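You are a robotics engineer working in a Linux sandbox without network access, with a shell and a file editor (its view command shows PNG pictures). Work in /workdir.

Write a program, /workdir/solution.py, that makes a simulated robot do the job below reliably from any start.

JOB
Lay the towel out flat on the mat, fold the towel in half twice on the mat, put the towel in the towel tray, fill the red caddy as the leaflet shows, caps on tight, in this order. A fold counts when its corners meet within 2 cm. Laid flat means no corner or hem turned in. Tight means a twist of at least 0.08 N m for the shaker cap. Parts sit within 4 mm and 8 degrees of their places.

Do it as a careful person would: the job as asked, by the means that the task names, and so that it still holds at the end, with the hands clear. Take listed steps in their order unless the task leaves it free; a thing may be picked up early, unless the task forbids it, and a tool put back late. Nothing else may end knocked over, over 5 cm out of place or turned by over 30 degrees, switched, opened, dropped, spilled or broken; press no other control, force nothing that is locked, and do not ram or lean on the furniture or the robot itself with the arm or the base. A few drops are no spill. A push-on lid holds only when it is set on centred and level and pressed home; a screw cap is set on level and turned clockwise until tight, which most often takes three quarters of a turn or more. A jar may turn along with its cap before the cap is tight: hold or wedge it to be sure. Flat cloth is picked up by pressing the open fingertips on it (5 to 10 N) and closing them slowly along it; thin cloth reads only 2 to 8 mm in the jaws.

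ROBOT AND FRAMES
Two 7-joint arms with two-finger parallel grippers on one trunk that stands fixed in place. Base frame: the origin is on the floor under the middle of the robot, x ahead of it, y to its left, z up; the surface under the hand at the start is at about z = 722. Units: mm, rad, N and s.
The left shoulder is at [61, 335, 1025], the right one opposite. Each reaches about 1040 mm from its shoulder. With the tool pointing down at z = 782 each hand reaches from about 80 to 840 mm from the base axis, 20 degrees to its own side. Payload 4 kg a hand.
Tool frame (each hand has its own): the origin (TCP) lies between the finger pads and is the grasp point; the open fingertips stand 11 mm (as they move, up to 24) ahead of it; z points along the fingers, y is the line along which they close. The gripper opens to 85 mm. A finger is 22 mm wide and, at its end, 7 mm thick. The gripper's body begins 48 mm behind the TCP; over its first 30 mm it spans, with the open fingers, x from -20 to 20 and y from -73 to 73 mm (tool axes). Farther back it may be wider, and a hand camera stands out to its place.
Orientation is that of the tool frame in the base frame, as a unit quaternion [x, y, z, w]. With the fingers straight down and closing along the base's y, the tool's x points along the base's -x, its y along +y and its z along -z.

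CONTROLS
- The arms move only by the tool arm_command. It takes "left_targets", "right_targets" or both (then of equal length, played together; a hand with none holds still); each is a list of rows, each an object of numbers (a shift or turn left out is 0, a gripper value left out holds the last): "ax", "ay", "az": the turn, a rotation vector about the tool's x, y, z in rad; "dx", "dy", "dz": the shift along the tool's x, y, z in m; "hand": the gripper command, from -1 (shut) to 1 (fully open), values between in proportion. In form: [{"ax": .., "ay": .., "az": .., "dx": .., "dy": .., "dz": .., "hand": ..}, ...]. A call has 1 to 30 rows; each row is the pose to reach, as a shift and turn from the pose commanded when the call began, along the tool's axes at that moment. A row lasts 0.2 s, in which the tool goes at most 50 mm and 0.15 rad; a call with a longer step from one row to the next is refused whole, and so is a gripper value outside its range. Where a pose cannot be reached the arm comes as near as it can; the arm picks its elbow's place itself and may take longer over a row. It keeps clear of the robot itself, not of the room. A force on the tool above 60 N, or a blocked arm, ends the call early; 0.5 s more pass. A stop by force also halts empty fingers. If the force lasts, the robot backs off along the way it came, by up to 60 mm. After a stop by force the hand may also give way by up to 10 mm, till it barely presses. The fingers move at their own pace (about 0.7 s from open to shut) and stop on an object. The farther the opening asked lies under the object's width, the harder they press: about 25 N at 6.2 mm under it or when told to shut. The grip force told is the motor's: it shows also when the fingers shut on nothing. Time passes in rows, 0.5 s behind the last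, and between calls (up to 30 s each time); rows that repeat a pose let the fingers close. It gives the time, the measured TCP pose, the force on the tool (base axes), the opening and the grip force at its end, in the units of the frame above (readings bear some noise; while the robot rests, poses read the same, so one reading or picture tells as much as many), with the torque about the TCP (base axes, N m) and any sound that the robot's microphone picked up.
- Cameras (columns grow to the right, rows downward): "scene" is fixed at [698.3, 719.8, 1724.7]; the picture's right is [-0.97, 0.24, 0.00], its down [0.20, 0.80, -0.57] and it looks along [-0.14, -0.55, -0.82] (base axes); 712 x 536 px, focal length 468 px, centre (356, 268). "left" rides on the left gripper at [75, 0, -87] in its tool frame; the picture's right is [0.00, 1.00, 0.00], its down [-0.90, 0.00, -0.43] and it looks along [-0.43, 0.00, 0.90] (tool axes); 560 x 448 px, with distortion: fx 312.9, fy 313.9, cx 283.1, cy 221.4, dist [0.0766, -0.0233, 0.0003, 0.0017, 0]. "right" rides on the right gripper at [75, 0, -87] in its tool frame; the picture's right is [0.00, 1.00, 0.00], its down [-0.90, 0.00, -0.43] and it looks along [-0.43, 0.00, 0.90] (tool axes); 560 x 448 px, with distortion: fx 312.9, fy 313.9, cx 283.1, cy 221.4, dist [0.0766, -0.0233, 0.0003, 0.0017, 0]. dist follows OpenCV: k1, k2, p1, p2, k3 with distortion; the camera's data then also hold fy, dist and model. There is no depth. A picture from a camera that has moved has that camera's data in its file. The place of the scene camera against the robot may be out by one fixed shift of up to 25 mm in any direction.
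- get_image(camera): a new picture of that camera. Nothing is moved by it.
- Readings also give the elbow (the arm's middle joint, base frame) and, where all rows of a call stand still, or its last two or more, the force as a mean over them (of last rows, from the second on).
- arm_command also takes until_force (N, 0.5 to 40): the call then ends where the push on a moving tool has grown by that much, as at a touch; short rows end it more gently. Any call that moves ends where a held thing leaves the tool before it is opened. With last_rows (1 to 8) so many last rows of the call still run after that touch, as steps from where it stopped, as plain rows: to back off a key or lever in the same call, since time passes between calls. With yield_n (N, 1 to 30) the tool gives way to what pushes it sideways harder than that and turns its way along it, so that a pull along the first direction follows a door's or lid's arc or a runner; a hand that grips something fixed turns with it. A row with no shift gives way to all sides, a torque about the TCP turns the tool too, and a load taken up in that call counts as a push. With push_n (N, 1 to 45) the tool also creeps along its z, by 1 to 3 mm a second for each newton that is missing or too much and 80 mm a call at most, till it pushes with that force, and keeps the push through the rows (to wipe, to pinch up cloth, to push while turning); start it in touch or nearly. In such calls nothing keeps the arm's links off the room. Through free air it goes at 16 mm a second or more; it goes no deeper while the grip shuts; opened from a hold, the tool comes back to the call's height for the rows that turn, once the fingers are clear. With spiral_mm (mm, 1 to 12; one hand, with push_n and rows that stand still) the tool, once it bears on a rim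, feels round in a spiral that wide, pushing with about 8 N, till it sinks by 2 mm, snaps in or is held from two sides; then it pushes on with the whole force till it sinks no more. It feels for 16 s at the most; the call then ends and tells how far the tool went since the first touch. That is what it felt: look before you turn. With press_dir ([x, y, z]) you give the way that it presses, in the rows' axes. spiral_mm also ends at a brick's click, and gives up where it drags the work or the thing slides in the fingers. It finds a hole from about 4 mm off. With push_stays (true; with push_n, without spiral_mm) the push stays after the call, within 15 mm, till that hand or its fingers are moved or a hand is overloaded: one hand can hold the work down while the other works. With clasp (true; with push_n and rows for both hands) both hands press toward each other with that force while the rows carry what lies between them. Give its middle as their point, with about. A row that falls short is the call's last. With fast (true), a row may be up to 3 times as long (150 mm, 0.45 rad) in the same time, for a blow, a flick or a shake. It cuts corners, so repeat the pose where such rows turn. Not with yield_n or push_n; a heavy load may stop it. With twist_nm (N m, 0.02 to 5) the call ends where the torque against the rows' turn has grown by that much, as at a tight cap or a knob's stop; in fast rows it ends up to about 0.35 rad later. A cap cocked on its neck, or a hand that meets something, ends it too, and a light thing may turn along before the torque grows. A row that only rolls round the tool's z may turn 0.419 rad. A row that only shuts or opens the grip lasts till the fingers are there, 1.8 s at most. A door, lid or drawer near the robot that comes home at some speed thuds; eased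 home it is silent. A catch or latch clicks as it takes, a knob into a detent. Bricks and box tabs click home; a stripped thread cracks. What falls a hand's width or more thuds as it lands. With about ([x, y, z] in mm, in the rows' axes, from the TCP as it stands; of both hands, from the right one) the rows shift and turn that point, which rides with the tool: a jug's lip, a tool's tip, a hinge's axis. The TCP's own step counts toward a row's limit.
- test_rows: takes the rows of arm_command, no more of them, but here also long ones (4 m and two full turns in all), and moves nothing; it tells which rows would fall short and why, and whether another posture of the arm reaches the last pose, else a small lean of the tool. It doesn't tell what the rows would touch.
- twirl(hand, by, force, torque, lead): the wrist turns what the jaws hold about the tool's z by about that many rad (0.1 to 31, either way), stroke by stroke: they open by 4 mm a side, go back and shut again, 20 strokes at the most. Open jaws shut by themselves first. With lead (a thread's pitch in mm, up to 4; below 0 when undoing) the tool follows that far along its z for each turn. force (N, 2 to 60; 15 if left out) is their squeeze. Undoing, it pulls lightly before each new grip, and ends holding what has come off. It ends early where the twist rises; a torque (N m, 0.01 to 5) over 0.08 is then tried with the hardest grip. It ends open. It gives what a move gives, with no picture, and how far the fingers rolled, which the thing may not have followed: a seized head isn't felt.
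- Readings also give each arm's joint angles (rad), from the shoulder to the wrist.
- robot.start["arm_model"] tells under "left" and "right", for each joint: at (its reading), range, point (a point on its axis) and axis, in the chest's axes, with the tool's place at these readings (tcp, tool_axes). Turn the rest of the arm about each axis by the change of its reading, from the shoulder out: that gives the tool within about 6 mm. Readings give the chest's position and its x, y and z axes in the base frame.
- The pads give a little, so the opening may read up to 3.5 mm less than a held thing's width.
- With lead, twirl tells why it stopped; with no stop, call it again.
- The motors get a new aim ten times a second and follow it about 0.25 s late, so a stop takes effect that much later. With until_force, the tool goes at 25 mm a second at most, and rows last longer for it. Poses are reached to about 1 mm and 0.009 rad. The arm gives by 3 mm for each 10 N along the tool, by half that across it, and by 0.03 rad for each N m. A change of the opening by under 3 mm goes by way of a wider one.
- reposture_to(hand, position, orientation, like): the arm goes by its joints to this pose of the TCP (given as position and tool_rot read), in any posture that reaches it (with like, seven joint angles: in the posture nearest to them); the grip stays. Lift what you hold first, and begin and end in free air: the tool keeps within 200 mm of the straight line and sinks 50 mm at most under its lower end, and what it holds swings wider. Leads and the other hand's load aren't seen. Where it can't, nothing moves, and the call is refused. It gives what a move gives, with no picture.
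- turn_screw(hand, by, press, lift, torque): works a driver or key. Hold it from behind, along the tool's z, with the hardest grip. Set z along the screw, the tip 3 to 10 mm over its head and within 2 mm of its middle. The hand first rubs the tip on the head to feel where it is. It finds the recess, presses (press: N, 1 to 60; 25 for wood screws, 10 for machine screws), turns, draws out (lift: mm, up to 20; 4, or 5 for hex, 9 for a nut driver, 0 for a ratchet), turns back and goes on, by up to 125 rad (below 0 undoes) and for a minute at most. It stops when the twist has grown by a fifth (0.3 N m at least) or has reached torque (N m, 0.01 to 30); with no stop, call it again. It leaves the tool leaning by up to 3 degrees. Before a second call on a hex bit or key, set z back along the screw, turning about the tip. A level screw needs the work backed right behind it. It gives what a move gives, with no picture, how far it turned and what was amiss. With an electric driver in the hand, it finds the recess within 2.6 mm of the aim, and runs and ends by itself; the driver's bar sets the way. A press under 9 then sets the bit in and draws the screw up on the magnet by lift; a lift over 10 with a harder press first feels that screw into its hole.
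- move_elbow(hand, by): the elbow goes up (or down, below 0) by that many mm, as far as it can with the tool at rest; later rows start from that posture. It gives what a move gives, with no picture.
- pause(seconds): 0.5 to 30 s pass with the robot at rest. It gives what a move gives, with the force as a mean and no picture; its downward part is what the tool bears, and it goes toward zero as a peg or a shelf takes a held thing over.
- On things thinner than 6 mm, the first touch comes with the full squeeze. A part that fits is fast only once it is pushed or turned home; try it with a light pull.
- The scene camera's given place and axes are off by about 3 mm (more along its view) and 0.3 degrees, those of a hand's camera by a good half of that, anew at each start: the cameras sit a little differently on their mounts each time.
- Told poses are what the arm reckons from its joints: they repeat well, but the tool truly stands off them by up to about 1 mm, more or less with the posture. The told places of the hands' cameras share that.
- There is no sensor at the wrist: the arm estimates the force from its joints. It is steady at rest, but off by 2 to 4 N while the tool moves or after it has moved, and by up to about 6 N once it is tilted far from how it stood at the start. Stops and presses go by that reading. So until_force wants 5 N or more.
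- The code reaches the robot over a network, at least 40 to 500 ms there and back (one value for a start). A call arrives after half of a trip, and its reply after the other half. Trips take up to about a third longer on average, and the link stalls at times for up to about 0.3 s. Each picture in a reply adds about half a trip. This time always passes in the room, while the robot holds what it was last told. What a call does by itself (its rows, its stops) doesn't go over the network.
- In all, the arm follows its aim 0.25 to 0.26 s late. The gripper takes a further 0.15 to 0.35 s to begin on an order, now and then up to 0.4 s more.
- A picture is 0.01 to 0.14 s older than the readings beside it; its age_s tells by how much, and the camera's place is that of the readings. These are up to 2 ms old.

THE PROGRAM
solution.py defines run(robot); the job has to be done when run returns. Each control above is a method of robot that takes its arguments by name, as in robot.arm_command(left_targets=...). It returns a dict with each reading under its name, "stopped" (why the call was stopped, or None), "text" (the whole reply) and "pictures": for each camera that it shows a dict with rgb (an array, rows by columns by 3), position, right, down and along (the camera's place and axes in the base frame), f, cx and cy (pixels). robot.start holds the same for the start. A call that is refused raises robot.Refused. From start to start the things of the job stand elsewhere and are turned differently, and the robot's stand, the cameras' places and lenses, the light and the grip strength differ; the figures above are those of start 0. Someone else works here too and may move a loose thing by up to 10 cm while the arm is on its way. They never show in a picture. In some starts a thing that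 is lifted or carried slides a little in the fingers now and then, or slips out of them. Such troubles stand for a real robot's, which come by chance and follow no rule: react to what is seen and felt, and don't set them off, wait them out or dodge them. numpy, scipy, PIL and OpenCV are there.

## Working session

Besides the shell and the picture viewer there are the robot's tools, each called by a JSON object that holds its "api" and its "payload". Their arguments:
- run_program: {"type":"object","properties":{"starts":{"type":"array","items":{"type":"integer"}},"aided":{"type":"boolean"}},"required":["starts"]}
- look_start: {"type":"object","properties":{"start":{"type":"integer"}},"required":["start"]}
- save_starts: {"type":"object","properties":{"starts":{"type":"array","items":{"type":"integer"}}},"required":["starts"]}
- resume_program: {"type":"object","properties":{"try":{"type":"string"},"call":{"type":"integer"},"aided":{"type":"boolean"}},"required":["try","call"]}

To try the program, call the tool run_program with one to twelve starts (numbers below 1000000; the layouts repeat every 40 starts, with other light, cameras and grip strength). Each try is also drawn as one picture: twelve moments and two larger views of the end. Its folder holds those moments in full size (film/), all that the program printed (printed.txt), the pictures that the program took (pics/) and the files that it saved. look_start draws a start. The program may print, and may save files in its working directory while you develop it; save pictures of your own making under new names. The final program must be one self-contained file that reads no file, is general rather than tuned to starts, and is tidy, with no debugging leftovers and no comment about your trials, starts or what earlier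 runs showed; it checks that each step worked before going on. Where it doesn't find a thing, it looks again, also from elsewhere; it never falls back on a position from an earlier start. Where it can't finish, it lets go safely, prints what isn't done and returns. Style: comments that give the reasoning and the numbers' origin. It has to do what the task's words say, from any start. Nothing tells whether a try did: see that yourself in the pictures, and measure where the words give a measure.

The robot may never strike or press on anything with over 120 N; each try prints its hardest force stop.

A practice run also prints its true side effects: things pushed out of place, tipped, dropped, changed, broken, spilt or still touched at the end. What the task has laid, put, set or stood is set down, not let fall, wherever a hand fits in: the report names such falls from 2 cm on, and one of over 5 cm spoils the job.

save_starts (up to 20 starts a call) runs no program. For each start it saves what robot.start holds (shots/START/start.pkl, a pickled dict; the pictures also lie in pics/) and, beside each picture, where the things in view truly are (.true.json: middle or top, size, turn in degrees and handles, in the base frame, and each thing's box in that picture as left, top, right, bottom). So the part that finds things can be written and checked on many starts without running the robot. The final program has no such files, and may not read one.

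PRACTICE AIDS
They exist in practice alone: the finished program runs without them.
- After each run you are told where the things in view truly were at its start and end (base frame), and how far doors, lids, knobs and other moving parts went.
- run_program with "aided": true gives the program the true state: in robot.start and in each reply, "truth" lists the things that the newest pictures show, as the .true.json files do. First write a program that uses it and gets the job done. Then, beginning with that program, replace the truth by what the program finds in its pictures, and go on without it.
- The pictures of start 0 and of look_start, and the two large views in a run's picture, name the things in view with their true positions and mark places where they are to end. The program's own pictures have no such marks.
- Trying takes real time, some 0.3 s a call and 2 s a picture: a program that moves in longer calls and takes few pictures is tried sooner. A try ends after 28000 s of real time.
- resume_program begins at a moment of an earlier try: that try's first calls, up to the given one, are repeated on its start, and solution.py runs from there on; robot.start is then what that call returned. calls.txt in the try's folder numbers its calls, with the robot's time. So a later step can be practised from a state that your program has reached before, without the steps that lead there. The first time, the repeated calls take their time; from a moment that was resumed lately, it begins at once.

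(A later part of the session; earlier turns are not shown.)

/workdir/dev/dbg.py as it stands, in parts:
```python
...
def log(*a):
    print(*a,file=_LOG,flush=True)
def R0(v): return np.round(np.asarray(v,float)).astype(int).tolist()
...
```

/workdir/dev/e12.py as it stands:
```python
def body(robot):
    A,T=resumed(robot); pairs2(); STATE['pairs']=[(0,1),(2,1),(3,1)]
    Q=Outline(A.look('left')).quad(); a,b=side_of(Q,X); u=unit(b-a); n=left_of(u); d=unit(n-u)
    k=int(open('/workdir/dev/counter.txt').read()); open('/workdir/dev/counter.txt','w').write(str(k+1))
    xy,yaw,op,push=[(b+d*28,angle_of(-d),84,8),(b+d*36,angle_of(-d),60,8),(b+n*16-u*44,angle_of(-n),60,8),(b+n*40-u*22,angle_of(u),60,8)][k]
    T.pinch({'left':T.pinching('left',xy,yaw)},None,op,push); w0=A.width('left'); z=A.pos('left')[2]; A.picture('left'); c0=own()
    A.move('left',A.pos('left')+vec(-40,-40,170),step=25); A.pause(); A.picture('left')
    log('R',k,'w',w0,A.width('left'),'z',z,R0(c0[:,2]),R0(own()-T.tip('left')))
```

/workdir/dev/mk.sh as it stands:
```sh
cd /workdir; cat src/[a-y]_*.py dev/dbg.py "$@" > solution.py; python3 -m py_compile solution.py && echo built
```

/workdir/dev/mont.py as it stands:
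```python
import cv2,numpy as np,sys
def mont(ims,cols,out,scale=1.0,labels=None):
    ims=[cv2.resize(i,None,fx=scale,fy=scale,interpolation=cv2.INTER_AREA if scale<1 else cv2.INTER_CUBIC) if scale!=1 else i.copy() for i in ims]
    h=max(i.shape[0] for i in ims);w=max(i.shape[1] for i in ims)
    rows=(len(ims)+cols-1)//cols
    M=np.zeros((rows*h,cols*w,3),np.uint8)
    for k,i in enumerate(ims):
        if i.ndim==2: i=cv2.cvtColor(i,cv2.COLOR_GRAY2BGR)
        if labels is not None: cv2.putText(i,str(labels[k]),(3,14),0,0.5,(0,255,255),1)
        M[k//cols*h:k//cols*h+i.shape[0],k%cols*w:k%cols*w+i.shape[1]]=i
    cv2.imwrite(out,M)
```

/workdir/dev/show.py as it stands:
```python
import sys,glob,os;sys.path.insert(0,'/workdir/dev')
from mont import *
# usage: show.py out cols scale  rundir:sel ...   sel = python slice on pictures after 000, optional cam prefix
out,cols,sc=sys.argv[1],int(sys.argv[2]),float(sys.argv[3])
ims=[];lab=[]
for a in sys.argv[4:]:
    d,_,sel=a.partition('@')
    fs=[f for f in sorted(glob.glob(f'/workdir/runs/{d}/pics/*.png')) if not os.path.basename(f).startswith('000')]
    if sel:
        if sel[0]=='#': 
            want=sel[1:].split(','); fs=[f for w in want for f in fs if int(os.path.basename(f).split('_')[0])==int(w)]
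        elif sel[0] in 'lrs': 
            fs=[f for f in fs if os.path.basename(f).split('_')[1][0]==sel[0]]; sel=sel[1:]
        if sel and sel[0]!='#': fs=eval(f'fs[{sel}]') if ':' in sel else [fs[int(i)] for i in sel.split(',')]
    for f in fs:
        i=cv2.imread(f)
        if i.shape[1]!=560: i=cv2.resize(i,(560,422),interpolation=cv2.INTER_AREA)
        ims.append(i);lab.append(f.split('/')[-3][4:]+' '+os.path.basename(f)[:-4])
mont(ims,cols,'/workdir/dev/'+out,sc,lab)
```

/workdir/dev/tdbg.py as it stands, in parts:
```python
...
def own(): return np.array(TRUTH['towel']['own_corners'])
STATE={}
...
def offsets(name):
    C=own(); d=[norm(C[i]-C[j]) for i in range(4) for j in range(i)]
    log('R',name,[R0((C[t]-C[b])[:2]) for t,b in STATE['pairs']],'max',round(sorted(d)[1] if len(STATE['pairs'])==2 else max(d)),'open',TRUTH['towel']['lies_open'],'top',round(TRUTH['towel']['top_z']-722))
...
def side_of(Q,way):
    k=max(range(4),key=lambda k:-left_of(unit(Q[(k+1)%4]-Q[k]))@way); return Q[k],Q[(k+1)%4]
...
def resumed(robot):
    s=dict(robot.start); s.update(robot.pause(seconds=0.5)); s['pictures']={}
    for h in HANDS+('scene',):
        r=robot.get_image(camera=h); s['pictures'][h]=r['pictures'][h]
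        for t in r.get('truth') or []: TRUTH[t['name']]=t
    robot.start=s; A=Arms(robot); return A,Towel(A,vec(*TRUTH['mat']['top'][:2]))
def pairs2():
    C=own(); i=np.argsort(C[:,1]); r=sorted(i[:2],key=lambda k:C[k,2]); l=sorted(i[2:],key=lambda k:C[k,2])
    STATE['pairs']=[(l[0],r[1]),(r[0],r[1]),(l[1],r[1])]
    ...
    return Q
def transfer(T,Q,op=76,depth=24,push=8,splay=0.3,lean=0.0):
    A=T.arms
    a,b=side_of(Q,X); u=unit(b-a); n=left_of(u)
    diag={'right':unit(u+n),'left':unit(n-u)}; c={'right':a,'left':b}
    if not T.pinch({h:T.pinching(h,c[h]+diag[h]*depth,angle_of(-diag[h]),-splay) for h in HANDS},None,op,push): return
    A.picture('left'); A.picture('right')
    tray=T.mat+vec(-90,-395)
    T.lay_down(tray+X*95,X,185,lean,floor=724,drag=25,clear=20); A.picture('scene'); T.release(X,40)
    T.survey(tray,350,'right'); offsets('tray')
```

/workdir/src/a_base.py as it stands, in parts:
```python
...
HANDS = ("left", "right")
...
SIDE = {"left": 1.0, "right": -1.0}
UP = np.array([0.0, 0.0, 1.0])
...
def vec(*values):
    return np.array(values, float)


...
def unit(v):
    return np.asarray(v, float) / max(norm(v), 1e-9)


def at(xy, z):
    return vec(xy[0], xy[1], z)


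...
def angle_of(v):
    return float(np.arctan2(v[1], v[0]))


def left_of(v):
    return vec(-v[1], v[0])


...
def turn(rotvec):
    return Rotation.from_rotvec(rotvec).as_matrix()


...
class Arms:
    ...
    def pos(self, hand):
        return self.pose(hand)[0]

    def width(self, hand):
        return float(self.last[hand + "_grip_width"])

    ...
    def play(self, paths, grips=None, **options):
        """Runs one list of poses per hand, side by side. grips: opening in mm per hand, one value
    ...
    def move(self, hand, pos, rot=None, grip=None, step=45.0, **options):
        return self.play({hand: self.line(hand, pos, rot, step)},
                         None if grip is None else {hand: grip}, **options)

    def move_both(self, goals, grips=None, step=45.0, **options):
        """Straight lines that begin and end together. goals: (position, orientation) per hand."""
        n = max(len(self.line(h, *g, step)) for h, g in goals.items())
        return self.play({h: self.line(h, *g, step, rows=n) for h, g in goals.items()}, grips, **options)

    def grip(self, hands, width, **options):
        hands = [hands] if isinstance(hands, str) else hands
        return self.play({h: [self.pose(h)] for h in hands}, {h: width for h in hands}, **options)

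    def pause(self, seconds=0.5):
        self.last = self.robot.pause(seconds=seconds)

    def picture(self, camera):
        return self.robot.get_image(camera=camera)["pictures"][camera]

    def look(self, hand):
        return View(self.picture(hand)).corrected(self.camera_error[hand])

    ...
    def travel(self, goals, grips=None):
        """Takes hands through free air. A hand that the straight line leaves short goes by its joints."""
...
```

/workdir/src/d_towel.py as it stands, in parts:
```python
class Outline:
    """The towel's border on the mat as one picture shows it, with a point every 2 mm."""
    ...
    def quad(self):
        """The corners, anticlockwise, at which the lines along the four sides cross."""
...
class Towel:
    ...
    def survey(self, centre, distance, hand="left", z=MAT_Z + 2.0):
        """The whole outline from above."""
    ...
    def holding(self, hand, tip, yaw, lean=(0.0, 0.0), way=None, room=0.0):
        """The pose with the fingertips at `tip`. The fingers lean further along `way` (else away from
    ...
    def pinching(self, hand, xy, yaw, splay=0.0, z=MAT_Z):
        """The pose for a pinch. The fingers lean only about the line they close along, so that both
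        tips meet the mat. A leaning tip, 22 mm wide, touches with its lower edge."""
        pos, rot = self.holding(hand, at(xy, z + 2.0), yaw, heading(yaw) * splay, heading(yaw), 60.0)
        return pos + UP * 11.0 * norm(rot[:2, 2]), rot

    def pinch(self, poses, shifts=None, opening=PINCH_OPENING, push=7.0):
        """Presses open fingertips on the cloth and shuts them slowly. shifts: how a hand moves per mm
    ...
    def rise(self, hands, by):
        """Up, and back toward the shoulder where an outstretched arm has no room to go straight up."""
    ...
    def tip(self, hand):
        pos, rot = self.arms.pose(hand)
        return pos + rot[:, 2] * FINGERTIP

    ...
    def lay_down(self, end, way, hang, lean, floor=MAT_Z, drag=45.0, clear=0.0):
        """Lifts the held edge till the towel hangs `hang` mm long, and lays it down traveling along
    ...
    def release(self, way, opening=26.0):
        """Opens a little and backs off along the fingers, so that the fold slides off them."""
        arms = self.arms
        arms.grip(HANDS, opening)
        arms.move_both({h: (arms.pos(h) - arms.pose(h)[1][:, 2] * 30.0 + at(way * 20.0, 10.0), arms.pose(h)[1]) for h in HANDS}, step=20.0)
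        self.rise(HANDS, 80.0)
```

{"api": "resume_program", "payload": {"try": "024_start0", "call": 161, "aided": true}}

```text
start 0: the program ran to its end; ended at 397 s after 13 calls; force stops 0; side effects: sk cloth is still touched; picture: runs/028_start0/film.png
truly, at the start (base frame, mm): towel middle [850.0, 152.0, 740.0], its own corners [[795.0, 213.0, 723.0], [898.0, 227.0, 723.0], [889.0, 139.0, 754.0], [771.0, 48.0, 723.0]], 30% lying open; mat top [650.0, 5.0, 722.0], turned -90.0 degrees; tray top [560.0, -390.0, 724.0], turned -90.0 degrees; spill kit caddy middle [448.0, 384.0, 736.0], turned -92.0 degrees; absorber bottle middle [869.0, 449.0, 757.0], turned 42.0 degrees; eyewash bottle middle [611.0, 376.0, 757.0], turned 120.0 degrees; bag roll middle [719.0, 213.0, 757.0], turned 67.0 degrees; test strip tube middle [697.0, 548.0, 750.0], turned -3.0 degrees; hazard tape middle [697.0, 366.0, 729.0], turned 6.0 degrees; glove pack middle [549.0, 237.0, 752.0], turned -119.0 degrees; shaker cap middle [634.0, 449.0, 727.0], turned -110.0 degrees; dust cap middle [640.0, 544.0, 730.0], turned 150.0 degrees
truly, at the end (base frame, mm): towel middle [540.0, -60.0, 758.0], its own corners [[616.0, 5.0, 754.0], [637.0, 3.0, 723.0], [639.0, -5.0, 723.0], [570.0, -55.0, 919.0]], 20% lying open; mat top [650.0, 5.0, 722.0], turned -90.0 degrees; tray top [560.0, -390.0, 724.0], turned -90.0 degrees; spill kit caddy middle [448.0, 384.0, 736.0], turned -92.0 degrees; absorber bottle middle [869.0, 449.0, 757.0], turned 42.0 degrees; eyewash bottle middle [611.0, 376.0, 757.0], turned 120.0 degrees; bag roll middle [719.0, 213.0, 757.0], turned 67.0 degrees; test strip tube middle [697.0, 548.0, 750.0], turned -3.0 degrees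; hazard tape middle [697.0, 366.0, 729.0], turned 6.0 degrees; glove pack middle [549.0, 237.0, 752.0], turned -119.0 degrees; shaker cap middle [634.0, 449.0, 727.0], turned -110.0 degrees; dust cap middle [640.0, 544.0, 730.0], turned 150.0 degrees; towel tray middle [560.0, -390.0, 735.0], turned -90.0 degrees; lockout padlock middle [490.0, -743.0, 755.0], turned -8.0 degrees
```

{"api": "resume_program", "payload": {"try": "024_start0", "call": 161, "aided": true}}

```text
start 0: the program ran to its end; ended at 399 s after 13 calls; force stops 0; side effects: sk cloth is still touched; picture: runs/029_start0/film.png
truly, at the start (base frame, mm): towel middle [850.0, 152.0, 740.0], its own corners [[795.0, 213.0, 723.0], [898.0, 227.0, 723.0], [889.0, 139.0, 754.0], [771.0, 48.0, 723.0]], 30% lying open; mat top [650.0, 5.0, 722.0], turned -90.0 degrees; tray top [560.0, -390.0, 724.0], turned -90.0 degrees; spill kit caddy middle [448.0, 384.0, 736.0], turned -92.0 degrees; absorber bottle middle [869.0, 449.0, 757.0], turned 42.0 degrees; eyewash bottle middle [611.0, 376.0, 757.0], turned 120.0 degrees; bag roll middle [719.0, 213.0, 757.0], turned 67.0 degrees; test strip tube middle [697.0, 548.0, 750.0], turned -3.0 degrees; hazard tape middle [697.0, 366.0, 729.0], turned 6.0 degrees; glove pack middle [549.0, 237.0, 752.0], turned -119.0 degrees; shaker cap middle [634.0, 449.0, 727.0], turned -110.0 degrees; dust cap middle [640.0, 544.0, 730.0], turned 150.0 degrees
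truly, at the end (base frame, mm): towel middle [536.0, -80.0, 836.0], its own corners [[590.0, -64.0, 879.0], [593.0, -68.0, 878.0], [590.0, -73.0, 876.0], [591.0, -63.0, 881.0]], 12% lying open; mat top [650.0, 5.0, 722.0], turned -90.0 degrees; tray top [560.0, -390.0, 724.0], turned -90.0 degrees; spill kit caddy middle [448.0, 384.0, 736.0], turned -92.0 degrees; absorber bottle middle [869.0, 449.0, 757.0], turned 42.0 degrees; eyewash bottle middle [611.0, 376.0, 757.0], turned 120.0 degrees; bag roll middle [719.0, 213.0, 757.0], turned 67.0 degrees; test strip tube middle [697.0, 548.0, 750.0], turned -3.0 degrees; hazard tape middle [697.0, 366.0, 729.0], turned 6.0 degrees; glove pack middle [549.0, 237.0, 752.0], turned -119.0 degrees; shaker cap middle [634.0, 449.0, 727.0], turned -110.0 degrees; dust cap middle [640.0, 544.0, 730.0], turned 150.0 degrees; towel tray middle [560.0, -390.0, 735.0], turned -90.0 degrees; lockout padlock middle [490.0, -743.0, 755.0], turned -8.0 degrees
```

{"api": "resume_program", "payload": {"try": "024_start0", "call": 161, "aided": true}}

```text
start 0: the program ran to its end; ended at 397 s after 13 calls; force stops 0; side effects: sk cloth is still touched; picture: runs/030_start0/film.png
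truly, at the start (base frame, mm): towel middle [850.0, 152.0, 740.0], its own corners [[795.0, 213.0, 723.0], [898.0, 227.0, 723.0], [889.0, 139.0, 754.0], [771.0, 48.0, 723.0]], 30% lying open; mat top [650.0, 5.0, 722.0], turned -90.0 degrees; tray top [560.0, -390.0, 724.0], turned -90.0 degrees; spill kit caddy middle [448.0, 384.0, 736.0], turned -92.0 degrees; absorber bottle middle [869.0, 449.0, 757.0], turned 42.0 degrees; eyewash bottle middle [611.0, 376.0, 757.0], turned 120.0 degrees; bag roll middle [719.0, 213.0, 757.0], turned 67.0 degrees; test strip tube middle [697.0, 548.0, 750.0], turned -3.0 degrees; hazard tape middle [697.0, 366.0, 729.0], turned 6.0 degrees; glove pack middle [549.0, 237.0, 752.0], turned -119.0 degrees; shaker cap middle [634.0, 449.0, 727.0], turned -110.0 degrees; dust cap middle [640.0, 544.0, 730.0], turned 150.0 degrees
truly, at the end (base frame, mm): towel middle [541.0, -52.0, 767.0], its own corners [[582.0, 34.0, 723.0], [580.0, 16.0, 723.0], [648.0, -9.0, 723.0], [563.0, -40.0, 874.0]], 19% lying open; mat top [650.0, 5.0, 722.0], turned -90.0 degrees; tray top [560.0, -390.0, 724.0], turned -90.0 degrees; spill kit caddy middle [448.0, 384.0, 736.0], turned -92.0 degrees; absorber bottle middle [869.0, 449.0, 757.0], turned 42.0 degrees; eyewash bottle middle [611.0, 376.0, 757.0], turned 120.0 degrees; bag roll middle [719.0, 213.0, 757.0], turned 67.0 degrees; test strip tube middle [697.0, 548.0, 750.0], turned -3.0 degrees; hazard tape middle [697.0, 366.0, 729.0], turned 6.0 degrees; glove pack middle [549.0, 237.0, 752.0], turned -119.0 degrees; shaker cap middle [634.0, 449.0, 727.0], turned -110.0 degrees; dust cap middle [640.0, 544.0, 730.0], turned 150.0 degrees; towel tray middle [560.0, -390.0, 735.0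], turned -90.0 degrees; lockout padlock middle [490.0, -743.0, 755.0], turned -8.0 degrees
```

```bash
cd /workdir && grep -hE '^R' runs/02[7-9]_start0/log.txt runs/030_start0/log.txt | cut -c1-260; python3 dev/show.py a.png 4 0.7 027_start0@l-2: 028_start0@l-2: 029_start0@l-2: 030_start0@l-2:
```

```text
R 0 w 6.5 6.1 z 747.3 [756, 735, 724, 764] [[16, 10, 32], [16, 10, 11], [9, 12, 0], [9, 10, 40]]
R 1 w 12.0 11.6 z 750.7 [739, 724, 723, 754] [[49, 64, -136], [70, 62, -167], [72, 54, -167], [3, 4, 29]]
R 2 w 8.4 8.0 z 751.0 [724, 723, 723, 725] [[12, 13, -11], [15, 8, -12], [12, 3, -14], [13, 13, -9]]
R 3 w 12.3 12.0 z 750.9 [724, 723, 722, 726] [[29, 90, -168], [27, 72, -168], [95, 47, -168], [10, 16, -17]]
```

View /workdir/dev/a.png

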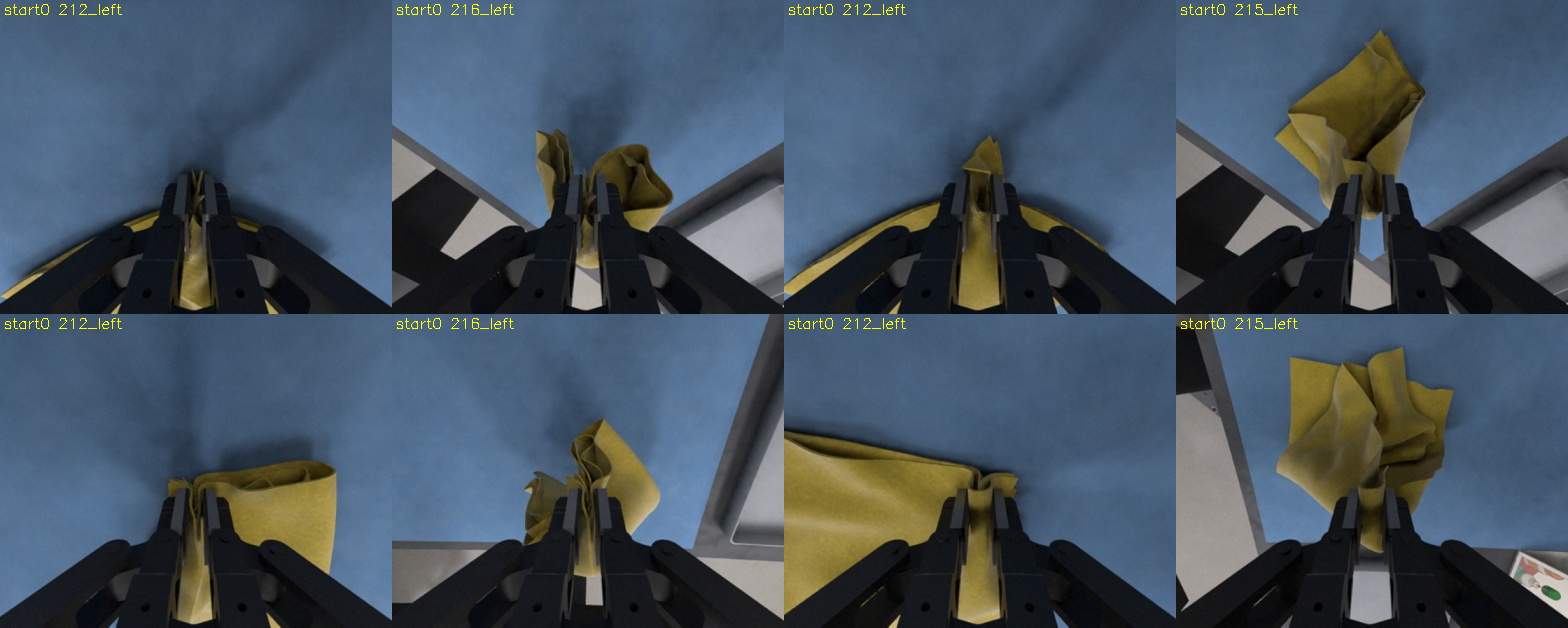

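```bash
cd /workdir && python3 - <<'E'
s=open('dev/tdbg.py').read()
s=s[:s.index("def transfer(")]+'''def transfer(T,Q,op=84,depth=28,push=8,splay=0.45,lean=0.3):
    A=T.arms
    a,b=side_of(Q,X); u=unit(b-a); n=left_of(u)
    diag={'right':unit(u+n),'left':unit(n-u)}; c={'right':a,'left':b}
    for h in HANDS:
        if not T.pinch({h:T.pinching(h,c[h]+diag[h]*depth,angle_of(-diag[h]))},None,op,push): return
        A.move(h,*T.holding(h,T.tip(h)+UP*8,angle_of(-diag[h]),-u*SIDE[h]*splay))
    log('R  w',[A.width(h) for h in HANDS])
    tray=T.mat+vec(-90,-395)
    T.lay_down(tray+X*90,X,180,lean,floor=724,drag=25,clear=20); A.picture('scene'); T.release(X,50)
    T.survey(tray,400,'right'); offsets('tray')
'''
open('dev/tdbg.py','w').write(s)
open('dev/e12.py','w').write('''def body(robot):
    A,T=resumed(robot); pairs2(); STATE['pairs']=[(0,1),(2,1),(3,1)]
    transfer(T,Outline(A.look('left')).quad())
''')
E
bash dev/mk.sh dev/tdbg.py dev/e12.py
```

```text
built
```

{"api": "resume_program", "payload": {"try": "024_start0", "call": 161, "aided": true}}

```text
start 0: the program ran to its end; ended at 436 s after 26 calls; force stops 0; side effects: none; picture: runs/031_start0/film.png
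truly, at the start (base frame, mm): towel middle [850.0, 152.0, 740.0], its own corners [[795.0, 213.0, 723.0], [898.0, 227.0, 723.0], [889.0, 139.0, 754.0], [771.0, 48.0, 723.0]], 30% lying open; mat top [650.0, 5.0, 722.0], turned -90.0 degrees; tray top [560.0, -390.0, 724.0], turned -90.0 degrees; spill kit caddy middle [448.0, 384.0, 736.0], turned -92.0 degrees; absorber bottle middle [869.0, 449.0, 757.0], turned 42.0 degrees; eyewash bottle middle [611.0, 376.0, 757.0], turned 120.0 degrees; bag roll middle [719.0, 213.0, 757.0], turned 67.0 degrees; test strip tube middle [697.0, 548.0, 750.0], turned -3.0 degrees; hazard tape middle [697.0, 366.0, 729.0], turned 6.0 degrees; glove pack middle [549.0, 237.0, 752.0], turned -119.0 degrees; shaker cap middle [634.0, 449.0, 727.0], turned -110.0 degrees; dust cap middle [640.0, 544.0, 730.0], turned 150.0 degrees
truly, at the end (base frame, mm): towel middle [576.0, -373.0, 732.0], its own corners [[679.0, -321.0, 741.0], [668.0, -324.0, 726.0], [676.0, -334.0, 725.0], [676.0, -319.0, 743.0]], 24% lying open; mat top [650.0, 5.0, 722.0], turned -90.0 degrees; tray top [558.0, -383.0, 724.0], turned -89.0 degrees; spill kit caddy middle [448.0, 384.0, 736.0], turned -92.0 degrees; absorber bottle middle [869.0, 449.0, 757.0], turned 42.0 degrees; eyewash bottle middle [611.0, 376.0, 757.0], turned 120.0 degrees; bag roll middle [719.0, 213.0, 757.0], turned 67.0 degrees; test strip tube middle [697.0, 548.0, 750.0], turned -3.0 degrees; hazard tape middle [697.0, 366.0, 729.0], turned 6.0 degrees; glove pack middle [549.0, 237.0, 752.0], turned -119.0 degrees; shaker cap middle [634.0, 449.0, 727.0], turned -110.0 degrees; dust cap middle [640.0, 544.0, 730.0], turned 150.0 degrees; towel tray middle [558.0, -383.0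, 735.0], turned -89.0 degrees
```

```bash
cd /workdir && cut -c1-170 runs/031_start0/log.txt; python3 dev/show.py a.png 4 0.7 031_start0@-4:
```

```text
  pic 1 left T [[627,6,728],[628,4,723],[633,-6,723],[630,5,730]] 0.26 742.0
  [384|7] n18 l [613,-12,803]>[613,-12,803] w85.1 F[0,0,0]  
  [385|8] n2 l [613,-12,758]>[613,-12,758] w85.1 F[1,0,0]  
  [387|8] n3 l [613,-12,748]>[612,-12,748] w85.1 F[1,0,0]  
  [398|35] n10 l [613,-12,748]>[615,-14,748] w6.8 F[1,0,8] {'push_n': 8} 
  [400|40] n4 l [615,-4,753]>[614,-2,750] w6.5 F[0,0,3]  
  [403|48] n11 r [616,-121,803]>[614,-119,803] w85.1 F[-1,1,2]  
  [404|51] n2 r [616,-121,758]>[615,-122,758] w85.1 F[0,-1,2]  
  [406|55] n3 r [616,-121,748]>[616,-121,748] w85.1 F[-1,-2,0]  
  [410|69] n10 r [616,-121,748]>[616,-123,746] w1.5 F[-1,-2,8] {'push_n': 8} 
  [412|74] n4 r [616,-133,751]>[616,-130,748] w1.5 F[1,3,1]  
R  w [6.8, 1.5]
  [414|83] n8 l [614,-4,966]>[613,-4,963] w6.8 F[1,-4,-1] r [616,-130,966]>[615,-130,966] w1.5 F[-1,2,0]  
@ hanging 0
  pic 2 right T [[629,9,962],[625,-2,947],[623,-1,945],[622,13,969]] 0.1 981.0
R  hang dz [15, -2, 22] w [6.8, 1.5]
  [419|96] n14 l [445,-327,971]>[446,-326,971] w6.8 F[0,-3,-1] r [445,-453,971]>[446,-452,970] w1.5 F[1,4,-1]  
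  [423|110] n15 l [649,-320,754]>[648,-324,759] w6.5 F[2,-6,1] r [656,-453,759]>[656,-452,759] w1.5 F[-2,7,1]  
@ laid 0
  pic 3 right T [[663,-313,754],[661,-328,743],[658,-329,741],[657,-307,758]] 0.2 782.0
R   laid [[2, 15], [-3, -1], [-4, 21]] max 28 open 0.2 top 60
  pic 4 scene T [[663,-313,754],[661,-328,743],[658,-329,741],[657,-307,758]] 0.2 782.0
  [427|124] n1 l [648,-324,759]>[649,-326,768] w48.8 F[2,-3,6] r [656,-452,759]>[657,-450,758] w49.6 F[0,1,0]  
  [429|128] n3 l [668,-304,798]>[662,-306,775] w49.6 F[0,-2,0] r [684,-463,794]>[669,-462,778] w50.0 F[-2,1,0]  ['right hand out of reach, : row 2 (row 2: joint 4 at its 
  [430|132] n2 l [662,-306,855]>[662,-305,853] w49.6 F[0,-2,-2] r [654,-459,858]>[654,-458,856] w50.0 F[-2,0,0]  
  [435|134] n16 r [503,-391,1024]>[502,-392,1025] w84.7 F[-2,2,1] l [430,292,1080]>[430,292,1078] w85.1 F[1,-1,-1]  
  pic 5 right T [[679,-321,741],[668,-324,726],[676,-334,725],[676,-319,743]] 0.24 756.0
R tray [[11, 3], [8, -10], [8, 5]] max 23 open 0.24 top 34
```

View /workdir/dev/a.png

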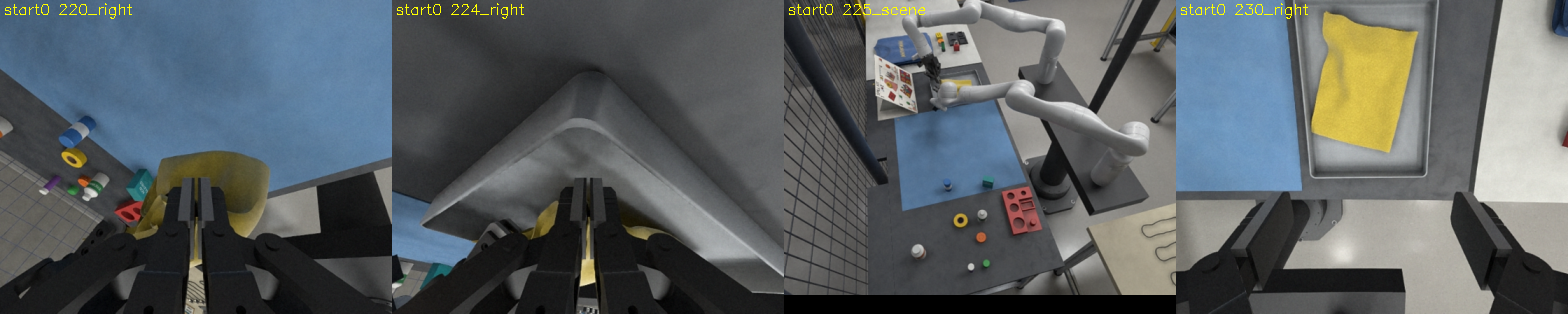

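```bash
cd /workdir && python3 - <<'E'
s=open('dev/tdbg.py').read()
s=s[:s.index("def transfer(")]+'''def transfer(T,Q,op=84,depth=28,push=8,splay=0.6,lean=0.0):
    A=T.arms
    a,b=side_of(Q,-X); u=unit(b-a); n=left_of(u)
    diag={'right':unit(n-u),'left':unit(n+u)}; c={'left':a,'right':b-u*6}
    for h in HANDS:
        pose=T.pinching(h,c[h]+diag[h]*depth,angle_of(diag[h]))
        A.travel({h:(pose[0]+UP*55,pose[1])}); A.picture(h)
        if not T.pinch({h:pose},None,op,push): return
        A.picture(h)
        A.move(h,*T.holding(h,T.tip(h)+UP*8+at(u,0)*SIDE[h]*3,angle_of(diag[h]),diag[h]*splay))
    log('R  w',[A.width(h) for h in HANDS])
    tray=T.mat+vec(-90,-395)
    T.lay_down(tray-X*80,-X,180,lean,floor=724,drag=25,clear=20); A.picture('scene'); T.release(-X,50)
    T.survey(tray,400,'right'); offsets('tray')
'''
open('dev/tdbg.py','w').write(s)
E
bash dev/mk.sh dev/tdbg.py dev/e12.py
```

```text
built
```

{"api": "resume_program", "payload": {"try": "024_start0", "call": 161, "aided": true}}

```text
start 0: the program ran to its end; ended at 435 s after 32 calls; force stops 0; side effects: none; picture: runs/032_start0/film.png
truly, at the start (base frame, mm): towel middle [850.0, 152.0, 740.0], its own corners [[795.0, 213.0, 723.0], [898.0, 227.0, 723.0], [889.0, 139.0, 754.0], [771.0, 48.0, 723.0]], 30% lying open; mat top [650.0, 5.0, 722.0], turned -90.0 degrees; tray top [560.0, -390.0, 724.0], turned -90.0 degrees; spill kit caddy middle [448.0, 384.0, 736.0], turned -92.0 degrees; absorber bottle middle [869.0, 449.0, 757.0], turned 42.0 degrees; eyewash bottle middle [611.0, 376.0, 757.0], turned 120.0 degrees; bag roll middle [719.0, 213.0, 757.0], turned 67.0 degrees; test strip tube middle [697.0, 548.0, 750.0], turned -3.0 degrees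; hazard tape middle [697.0, 366.0, 729.0], turned 6.0 degrees; glove pack middle [549.0, 237.0, 752.0], turned -119.0 degrees; shaker cap middle [634.0, 449.0, 727.0], turned -110.0 degrees; dust cap middle [640.0, 544.0, 730.0], turned 150.0 degrees
truly, at the end (base frame, mm): towel middle [544.0, -401.0, 733.0], its own corners [[629.0, -319.0, 725.0], [628.0, -334.0, 725.0], [646.0, -352.0, 725.0], [631.0, -329.0, 730.0]], 25% lying open; mat top [650.0, 5.0, 722.0], turned -90.0 degrees; tray top [560.0, -390.0, 724.0], turned -90.0 degrees; spill kit caddy middle [448.0, 384.0, 736.0], turned -92.0 degrees; absorber bottle middle [869.0, 449.0, 757.0], turned 42.0 degrees; eyewash bottle middle [611.0, 376.0, 757.0], turned 120.0 degrees; bag roll middle [719.0, 213.0, 757.0], turned 67.0 degrees; test strip tube middle [697.0, 548.0, 750.0], turned -3.0 degrees; hazard tape middle [697.0, 366.0, 729.0], turned 6.0 degrees; glove pack middle [549.0, 237.0, 752.0], turned -119.0 degrees; shaker cap middle [634.0, 449.0, 727.0], turned -110.0 degrees; dust cap middle [640.0, 544.0, 730.0], turned 150.0 degrees; towel tray middle [560.0, -390.0, 735.0], turned -90.0 degrees
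```

```bash
cd /workdir && cut -c1-170 runs/032_start0/log.txt; python3 dev/show.py a.png 4 0.7 032_start0@-8:
```

```text
  pic 1 left T [[627,6,728],[628,4,723],[633,-6,723],[630,5,730]] 0.26 742.0
  [382|5] n7 l [452,-7,803]>[452,-7,803] w85.1 F[1,-1,-1]  
  pic 2 left T [[627,6,728],[628,4,723],[633,-6,723],[630,5,730]] 0.26 742.0
  [383|7] n1 l [452,-7,803]>[451,-6,803] w85.1 F[0,0,0]  
  [384|7] n2 l [452,-7,758]>[452,-7,758] w85.1 F[2,0,1]  
  [386|8] n2 l [452,-7,748]>[452,-7,747] w85.1 F[1,0,-1]  
  [391|17] n10 l [452,-7,747]>[453,-7,746] w5.1 F[1,1,7] {'push_n': 8} 
  pic 3 left T [[607,18,726],[613,11,723],[619,2,723],[609,15,730]] 0.22 757.0
  [393|23] n3 l [447,-4,752]>[445,-4,748] w5.1 F[1,-2,4]  
  [397|29] n11 r [456,-110,803]>[454,-110,805] w85.1 F[-1,-1,0]  
  pic 4 right T [[601,20,726],[608,13,723],[614,5,723],[600,18,730]] 0.22 769.0
  [399|34] n1 r [456,-110,803]>[456,-110,803] w85.1 F[-1,-2,2]  
  [401|36] n2 r [456,-110,758]>[454,-111,758] w85.1 F[-1,0,0]  
  [402|39] n3 r [456,-110,748]>[457,-110,748] w85.1 F[-1,-2,1]  
  [410|57] n10 r [456,-110,748]>[456,-104,749] w6.8 F[0,8,9] {'push_n': 8} 
  pic 5 right T [[599,17,726],[605,11,724],[611,2,723],[597,16,730]] 0.19 773.0
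  [412|65] n4 r [449,-109,754]>[449,-112,752] w4.4 F[0,8,2]  
R  w [5.1, 4.4]
  [415|73] n8 l [443,-7,966]>[442,-6,964] w5.1 F[1,-6,-2] r [449,-112,966]>[449,-110,964] w4.4 F[0,6,0]  
@ hanging 0
  pic 6 right T [[496,8,832],[484,-6,823],[493,-25,801],[498,3,837]] 0.1 981.0
R  hang dz [9, -22, 14] w [5.1, 4.4]
  [419|86] n14 l [674,-333,967]>[673,-334,966] w5.1 F[0,-8,0] r [678,-443,971]>[677,-440,973] w4.4 F[-2,7,2]  
  [422|99] n13 l [474,-338,760]>[476,-339,761] w5.1 F[0,-7,-1] r [473,-443,760]>[472,-444,758] w4.4 F[0,10,3]  
@ laid 0
  pic 7 right T [[625,-320,725],[624,-335,725],[643,-354,725],[626,-330,730]] 0.2 784.0
R   laid [[1, 15], [19, -19], [2, 5]] max 38 open 0.2 top 62
  pic 8 scene T [[625,-320,725],[624,-335,725],[643,-354,725],[626,-330,730]] 0.2 784.0
  [426|111] n1 l [476,-339,761]>[474,-340,759] w50.0 F[0,1,1] r [472,-444,758]>[472,-443,758] w50.4 F[1,1,0]  
  [428|114] n3 l [446,-331,797]>[451,-327,800] w50.0 F[1,-1,0] r [443,-453,795]>[444,-460,794] w50.4 F[-2,0,2]  
  [429|114] n2 l [451,-327,880]>[451,-326,880] w50.0 F[1,0,1] r [444,-460,874]>[443,-459,875] w50.7 F[1,0,0]  
  [434|116] n15 r [503,-391,1024]>[503,-391,1024] w85.1 F[-1,2,1] l [430,292,1080]>[430,292,1079] w84.7 F[1,0,0]  
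  pic 9 right T [[629,-319,725],[628,-334,725],[646,-352,725],[631,-329,730]] 0.25 761.0
R tray [[1, 15], [18, -18], [3, 5]] max 37 open 0.25 top 39
```

View /workdir/dev/a.png

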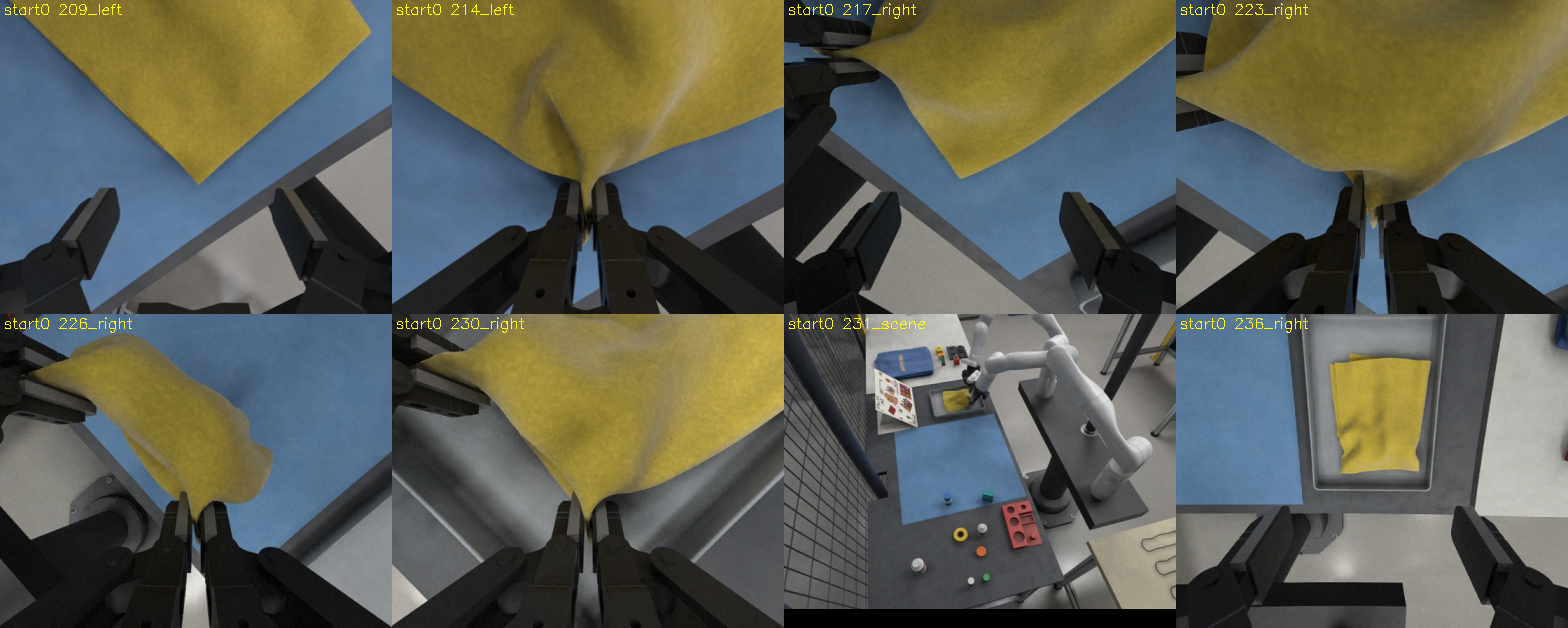

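```bash
cd /workdir && cat > dev/e13.py <<'E'
def body(robot):
    A,T=resumed(robot); pairs2(); STATE['pairs']=[(0,1),(2,1),(3,1)]
    Q=Outline(A.look('left')).quad(); a,b=side_of(Q,X); u=unit(b-a); n=left_of(u); d=unit(n-u)
    T.pinch({'left':T.pinching('left',b+n*40-u*22,angle_of(u))},None,60,8); W=[A.width('left')]
    A.picture('left'); log('R',R0(own()))
    for i in range(4): A.pause(3); W.append(A.width('left'))
    log('R wait',W); W=[]
    p,R=A.pose('left')
    for i in range(3):
        if A.width('left')<9.5: break
        A.grip('left',17); A.grip('left',0); W.append(A.width('left'))
    log('R regrip',W); W=[]
    for ang in (0.3,-0.3):
        if A.width('left')<9.5: break
        A.play({'left':[(p,R@turn([0,0,ang*k/2])) for k in (1,2,2,1,0)]}); W.append(A.width('left'))
    log('R twist',W); W=[]
    A.picture('left')
    A.move('left',A.pos('left')+vec(-40,-40,170),step=25); A.pause(); A.picture('left')
    log('R w',A.width('left'),R0(own()-T.tip('left')))
E
bash dev/mk.sh dev/tdbg.py dev/e13.py
```

```text
built
```

{"api": "resume_program", "payload": {"try": "024_start0", "call": 161, "aided": true}}

```text
start 0: the program ran to its end; ended at 431 s after 25 calls; force stops 0; side effects: sk cloth is still touched; picture: runs/033_start0/film.png
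truly, at the start (base frame, mm): towel middle [850.0, 152.0, 740.0], its own corners [[795.0, 213.0, 723.0], [898.0, 227.0, 723.0], [889.0, 139.0, 754.0], [771.0, 48.0, 723.0]], 30% lying open; mat top [650.0, 5.0, 722.0], turned -90.0 degrees; tray top [560.0, -390.0, 724.0], turned -90.0 degrees; spill kit caddy middle [448.0, 384.0, 736.0], turned -92.0 degrees; absorber bottle middle [869.0, 449.0, 757.0], turned 42.0 degrees; eyewash bottle middle [611.0, 376.0, 757.0], turned 120.0 degrees; bag roll middle [719.0, 213.0, 757.0], turned 67.0 degrees; test strip tube middle [697.0, 548.0, 750.0], turned -3.0 degrees; hazard tape middle [697.0, 366.0, 729.0], turned 6.0 degrees; glove pack middle [549.0, 237.0, 752.0], turned -119.0 degrees; shaker cap middle [634.0, 449.0, 727.0], turned -110.0 degrees; dust cap middle [640.0, 544.0, 730.0], turned 150.0 degrees
truly, at the end (base frame, mm): towel middle [548.0, -80.0, 814.0], its own corners [[567.0, -35.0, 875.0], [558.0, -39.0, 869.0], [681.0, -69.0, 723.0], [571.0, -37.0, 881.0]], 15% lying open; mat top [650.0, 5.0, 722.0], turned -90.0 degrees; tray top [560.0, -390.0, 724.0], turned -90.0 degrees; spill kit caddy middle [448.0, 384.0, 736.0], turned -92.0 degrees; absorber bottle middle [869.0, 449.0, 757.0], turned 42.0 degrees; eyewash bottle middle [611.0, 376.0, 757.0], turned 120.0 degrees; bag roll middle [719.0, 213.0, 757.0], turned 67.0 degrees; test strip tube middle [697.0, 548.0, 750.0], turned -3.0 degrees; hazard tape middle [697.0, 366.0, 729.0], turned 6.0 degrees; glove pack middle [549.0, 237.0, 752.0], turned -119.0 degrees; shaker cap middle [634.0, 449.0, 727.0], turned -110.0 degrees; dust cap middle [640.0, 544.0, 730.0], turned 150.0 degrees; towel tray middle [560.0, -390.0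, 735.0], turned -90.0 degrees; lockout padlock middle [490.0, -743.0, 755.0], turned -8.0 degrees
```

```bash
cd /workdir && grep -E '^R' runs/033_start0/log.txt| cut -c1-170; python3 - <<'E'
import cv2,glob,numpy as np
fs=sorted(glob.glob('/workdir/runs/033_start0/pics/*left.png'))[-3:]+['/workdir/runs/029_start0/pics/212_left.png']
cv2.imwrite('/workdir/dev/a.png',np.hstack([cv2.resize(cv2.convertScaleAbs(cv2.imread(f)[190:390,220:350],alpha=1.8),None,fx=3,fy=3,interpolation=cv2.INTER_CUBIC) for f in fs]))
E
```

```text
R [[615, 4, 724], [616, 2, 723], [619, -7, 722], [617, 3, 726]]
R wait [12.3, 12.3, 12.3, 12.3, 12.3]
R regrip [12.3, 11.2, 10.4]
R twist [6.8]
R w 6.8 [[12, 21, -15], [4, 17, -21], [127, -13, -167], [17, 19, -9]]
```

View /workdir/dev/a.png

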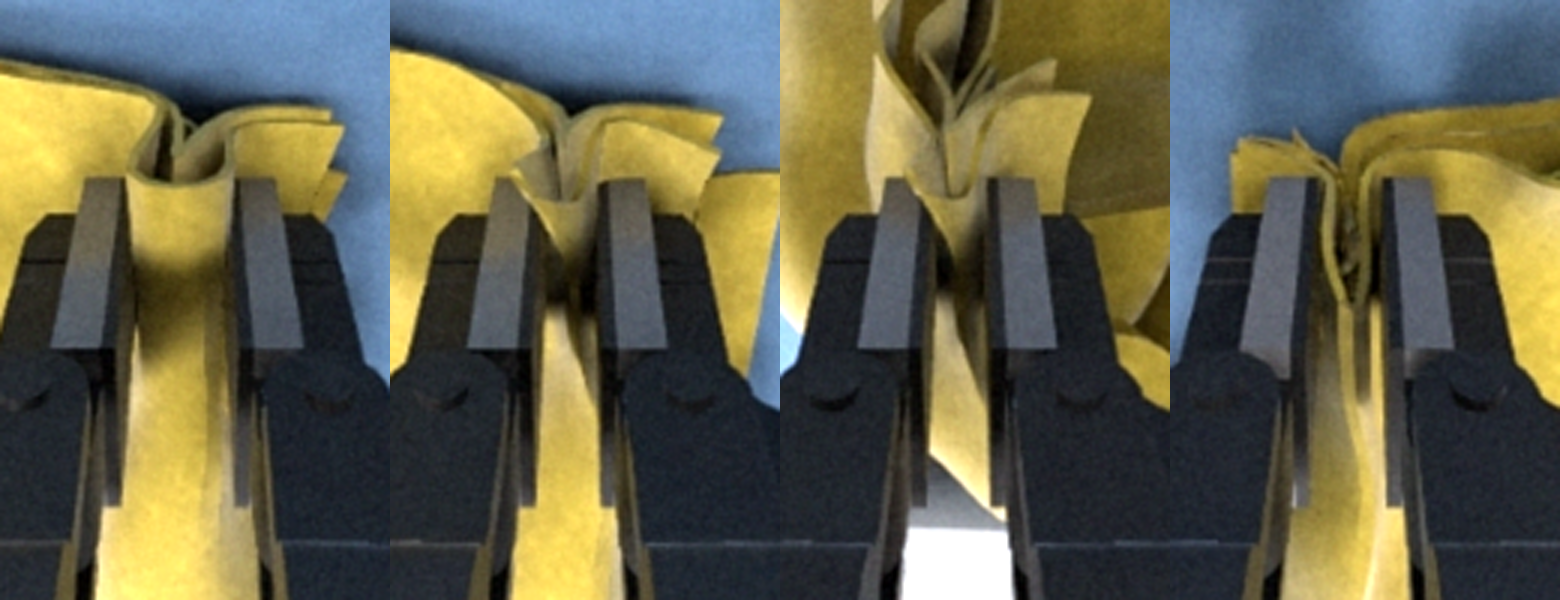

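```bash
cd /workdir && cat > dev/e13.py <<'E'
def body(robot):
    A,T=resumed(robot); pairs2()
    k=int(open('/workdir/dev/counter.txt').read()); open('/workdir/dev/counter.txt','w').write(str(k+1))
    lean=(0.0,0.35)[k]; way=-Y
    T.lay_down(vec(534,T.mat[1]-95),way,140,lean)
    for z,d in ((8,12),(4,12),(4,15)):
        A.move_both({h:(A.pos(h)+at(way*d,722+z+2.4-T.tip(h)[2]),A.pose(h)[1]) for h in HANDS},step=8); A.picture('right'); offsets('  low %d'%z)
    widths=np.linspace(0,44,5)
    A.play({h:[(A.pos(h)+at(way*w/2,w/10),A.pose(h)[1]) for w in widths] for h in HANDS},{h:widths for h in HANDS}); A.picture('right'); offsets('  open')
    T.rise(HANDS,90); T.survey(vec(534,T.mat[1]-55),380); offsets('fold2')
E
echo 0 > dev/counter.txt; bash dev/mk.sh dev/tdbg.py dev/e13.py
```

```text
built
```

{"api": "resume_program", "payload": {"try": "024_start0", "call": 150, "aided": true}}

```text
start 0: the program ran to its end; ended at 380 s after 21 calls; force stops 0; side effects: none; picture: runs/034_start0/film.png
truly, at the start (base frame, mm): towel middle [850.0, 152.0, 740.0], its own corners [[795.0, 213.0, 723.0], [898.0, 227.0, 723.0], [889.0, 139.0, 754.0], [771.0, 48.0, 723.0]], 30% lying open; mat top [650.0, 5.0, 722.0], turned -90.0 degrees; tray top [560.0, -390.0, 724.0], turned -90.0 degrees; spill kit caddy middle [448.0, 384.0, 736.0], turned -92.0 degrees; absorber bottle middle [869.0, 449.0, 757.0], turned 42.0 degrees; eyewash bottle middle [611.0, 376.0, 757.0], turned 120.0 degrees; bag roll middle [719.0, 213.0, 757.0], turned 67.0 degrees; test strip tube middle [697.0, 548.0, 750.0], turned -3.0 degrees; hazard tape middle [697.0, 366.0, 729.0], turned 6.0 degrees; glove pack middle [549.0, 237.0, 752.0], turned -119.0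 degrees; shaker cap middle [634.0, 449.0, 727.0], turned -110.0 degrees; dust cap middle [640.0, 544.0, 730.0], turned 150.0 degrees
truly, at the end (base frame, mm): towel middle [537.0, -89.0, 727.0], its own corners [[631.0, -24.0, 726.0], [631.0, -24.0, 724.0], [636.0, -34.0, 723.0], [634.0, -25.0, 730.0]], 25% lying open; mat top [650.0, 5.0, 722.0], turned -90.0 degrees; tray top [560.0, -390.0, 724.0], turned -90.0 degrees; spill kit caddy middle [448.0, 384.0, 736.0], turned -92.0 degrees; absorber bottle middle [869.0, 449.0, 757.0], turned 42.0 degrees; eyewash bottle middle [611.0, 376.0, 757.0], turned 120.0 degrees; bag roll middle [719.0, 213.0, 757.0], turned 67.0 degrees; test strip tube middle [697.0, 548.0, 750.0], turned -3.0 degrees; hazard tape middle [697.0, 366.0, 729.0], turned 6.0 degrees; glove pack middle [549.0, 237.0, 752.0], turned -119.0 degrees; shaker cap middle [634.0, 449.0, 727.0], turned -110.0 degrees; dust cap middle [640.0, 544.0, 730.0], turned 150.0 degrees; towel tray middle [560.0, -390.0, 735.0], turned -90.0 degrees; lockout padlock middle [490.0, -743.0, 755.0], turned -8.0 degrees
```

{"api": "resume_program", "payload": {"try": "024_start0", "call": 150, "aided": true}}

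```text
start 0: the program ran to its end; ended at 381 s after 21 calls; force stops 0; side effects: none; picture: runs/035_start0/film.png
truly, at the start (base frame, mm): towel middle [850.0, 152.0, 740.0], its own corners [[795.0, 213.0, 723.0], [898.0, 227.0, 723.0], [889.0, 139.0, 754.0], [771.0, 48.0, 723.0]], 30% lying open; mat top [650.0, 5.0, 722.0], turned -90.0 degrees; tray top [560.0, -390.0, 724.0], turned -90.0 degrees; spill kit caddy middle [448.0, 384.0, 736.0], turned -92.0 degrees; absorber bottle middle [869.0, 449.0, 757.0], turned 42.0 degrees; eyewash bottle middle [611.0, 376.0, 757.0], turned 120.0 degrees; bag roll middle [719.0, 213.0, 757.0], turned 67.0 degrees; test strip tube middle [697.0, 548.0, 750.0], turned -3.0 degrees; hazard tape middle [697.0, 366.0, 729.0], turned 6.0 degrees; glove pack middle [549.0, 237.0, 752.0], turned -119.0 degrees; shaker cap middle [634.0, 449.0, 727.0], turned -110.0 degrees; dust cap middle [640.0, 544.0, 730.0], turned 150.0 degrees
truly, at the end (base frame, mm): towel middle [537.0, -89.0, 727.0], its own corners [[631.0, -22.0, 726.0], [632.0, -24.0, 724.0], [636.0, -32.0, 723.0], [634.0, -25.0, 730.0]], 26% lying open; mat top [650.0, 5.0, 722.0], turned -90.0 degrees; tray top [560.0, -390.0, 724.0], turned -90.0 degrees; spill kit caddy middle [448.0, 384.0, 736.0], turned -92.0 degrees; absorber bottle middle [869.0, 449.0, 757.0], turned 42.0 degrees; eyewash bottle middle [611.0, 376.0, 757.0], turned 120.0 degrees; bag roll middle [719.0, 213.0, 757.0], turned 67.0 degrees; test strip tube middle [697.0, 548.0, 750.0], turned -3.0 degrees; hazard tape middle [697.0, 366.0, 729.0], turned 6.0 degrees; glove pack middle [549.0, 237.0, 752.0], turned -119.0 degrees; shaker cap middle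 [634.0, 449.0, 727.0], turned -110.0 degrees; dust cap middle [640.0, 544.0, 730.0], turned 150.0 degrees; towel tray middle [560.0, -390.0, 735.0], turned -90.0 degrees; lockout padlock middle [490.0, -743.0, 755.0], turned -8.0 degrees
```

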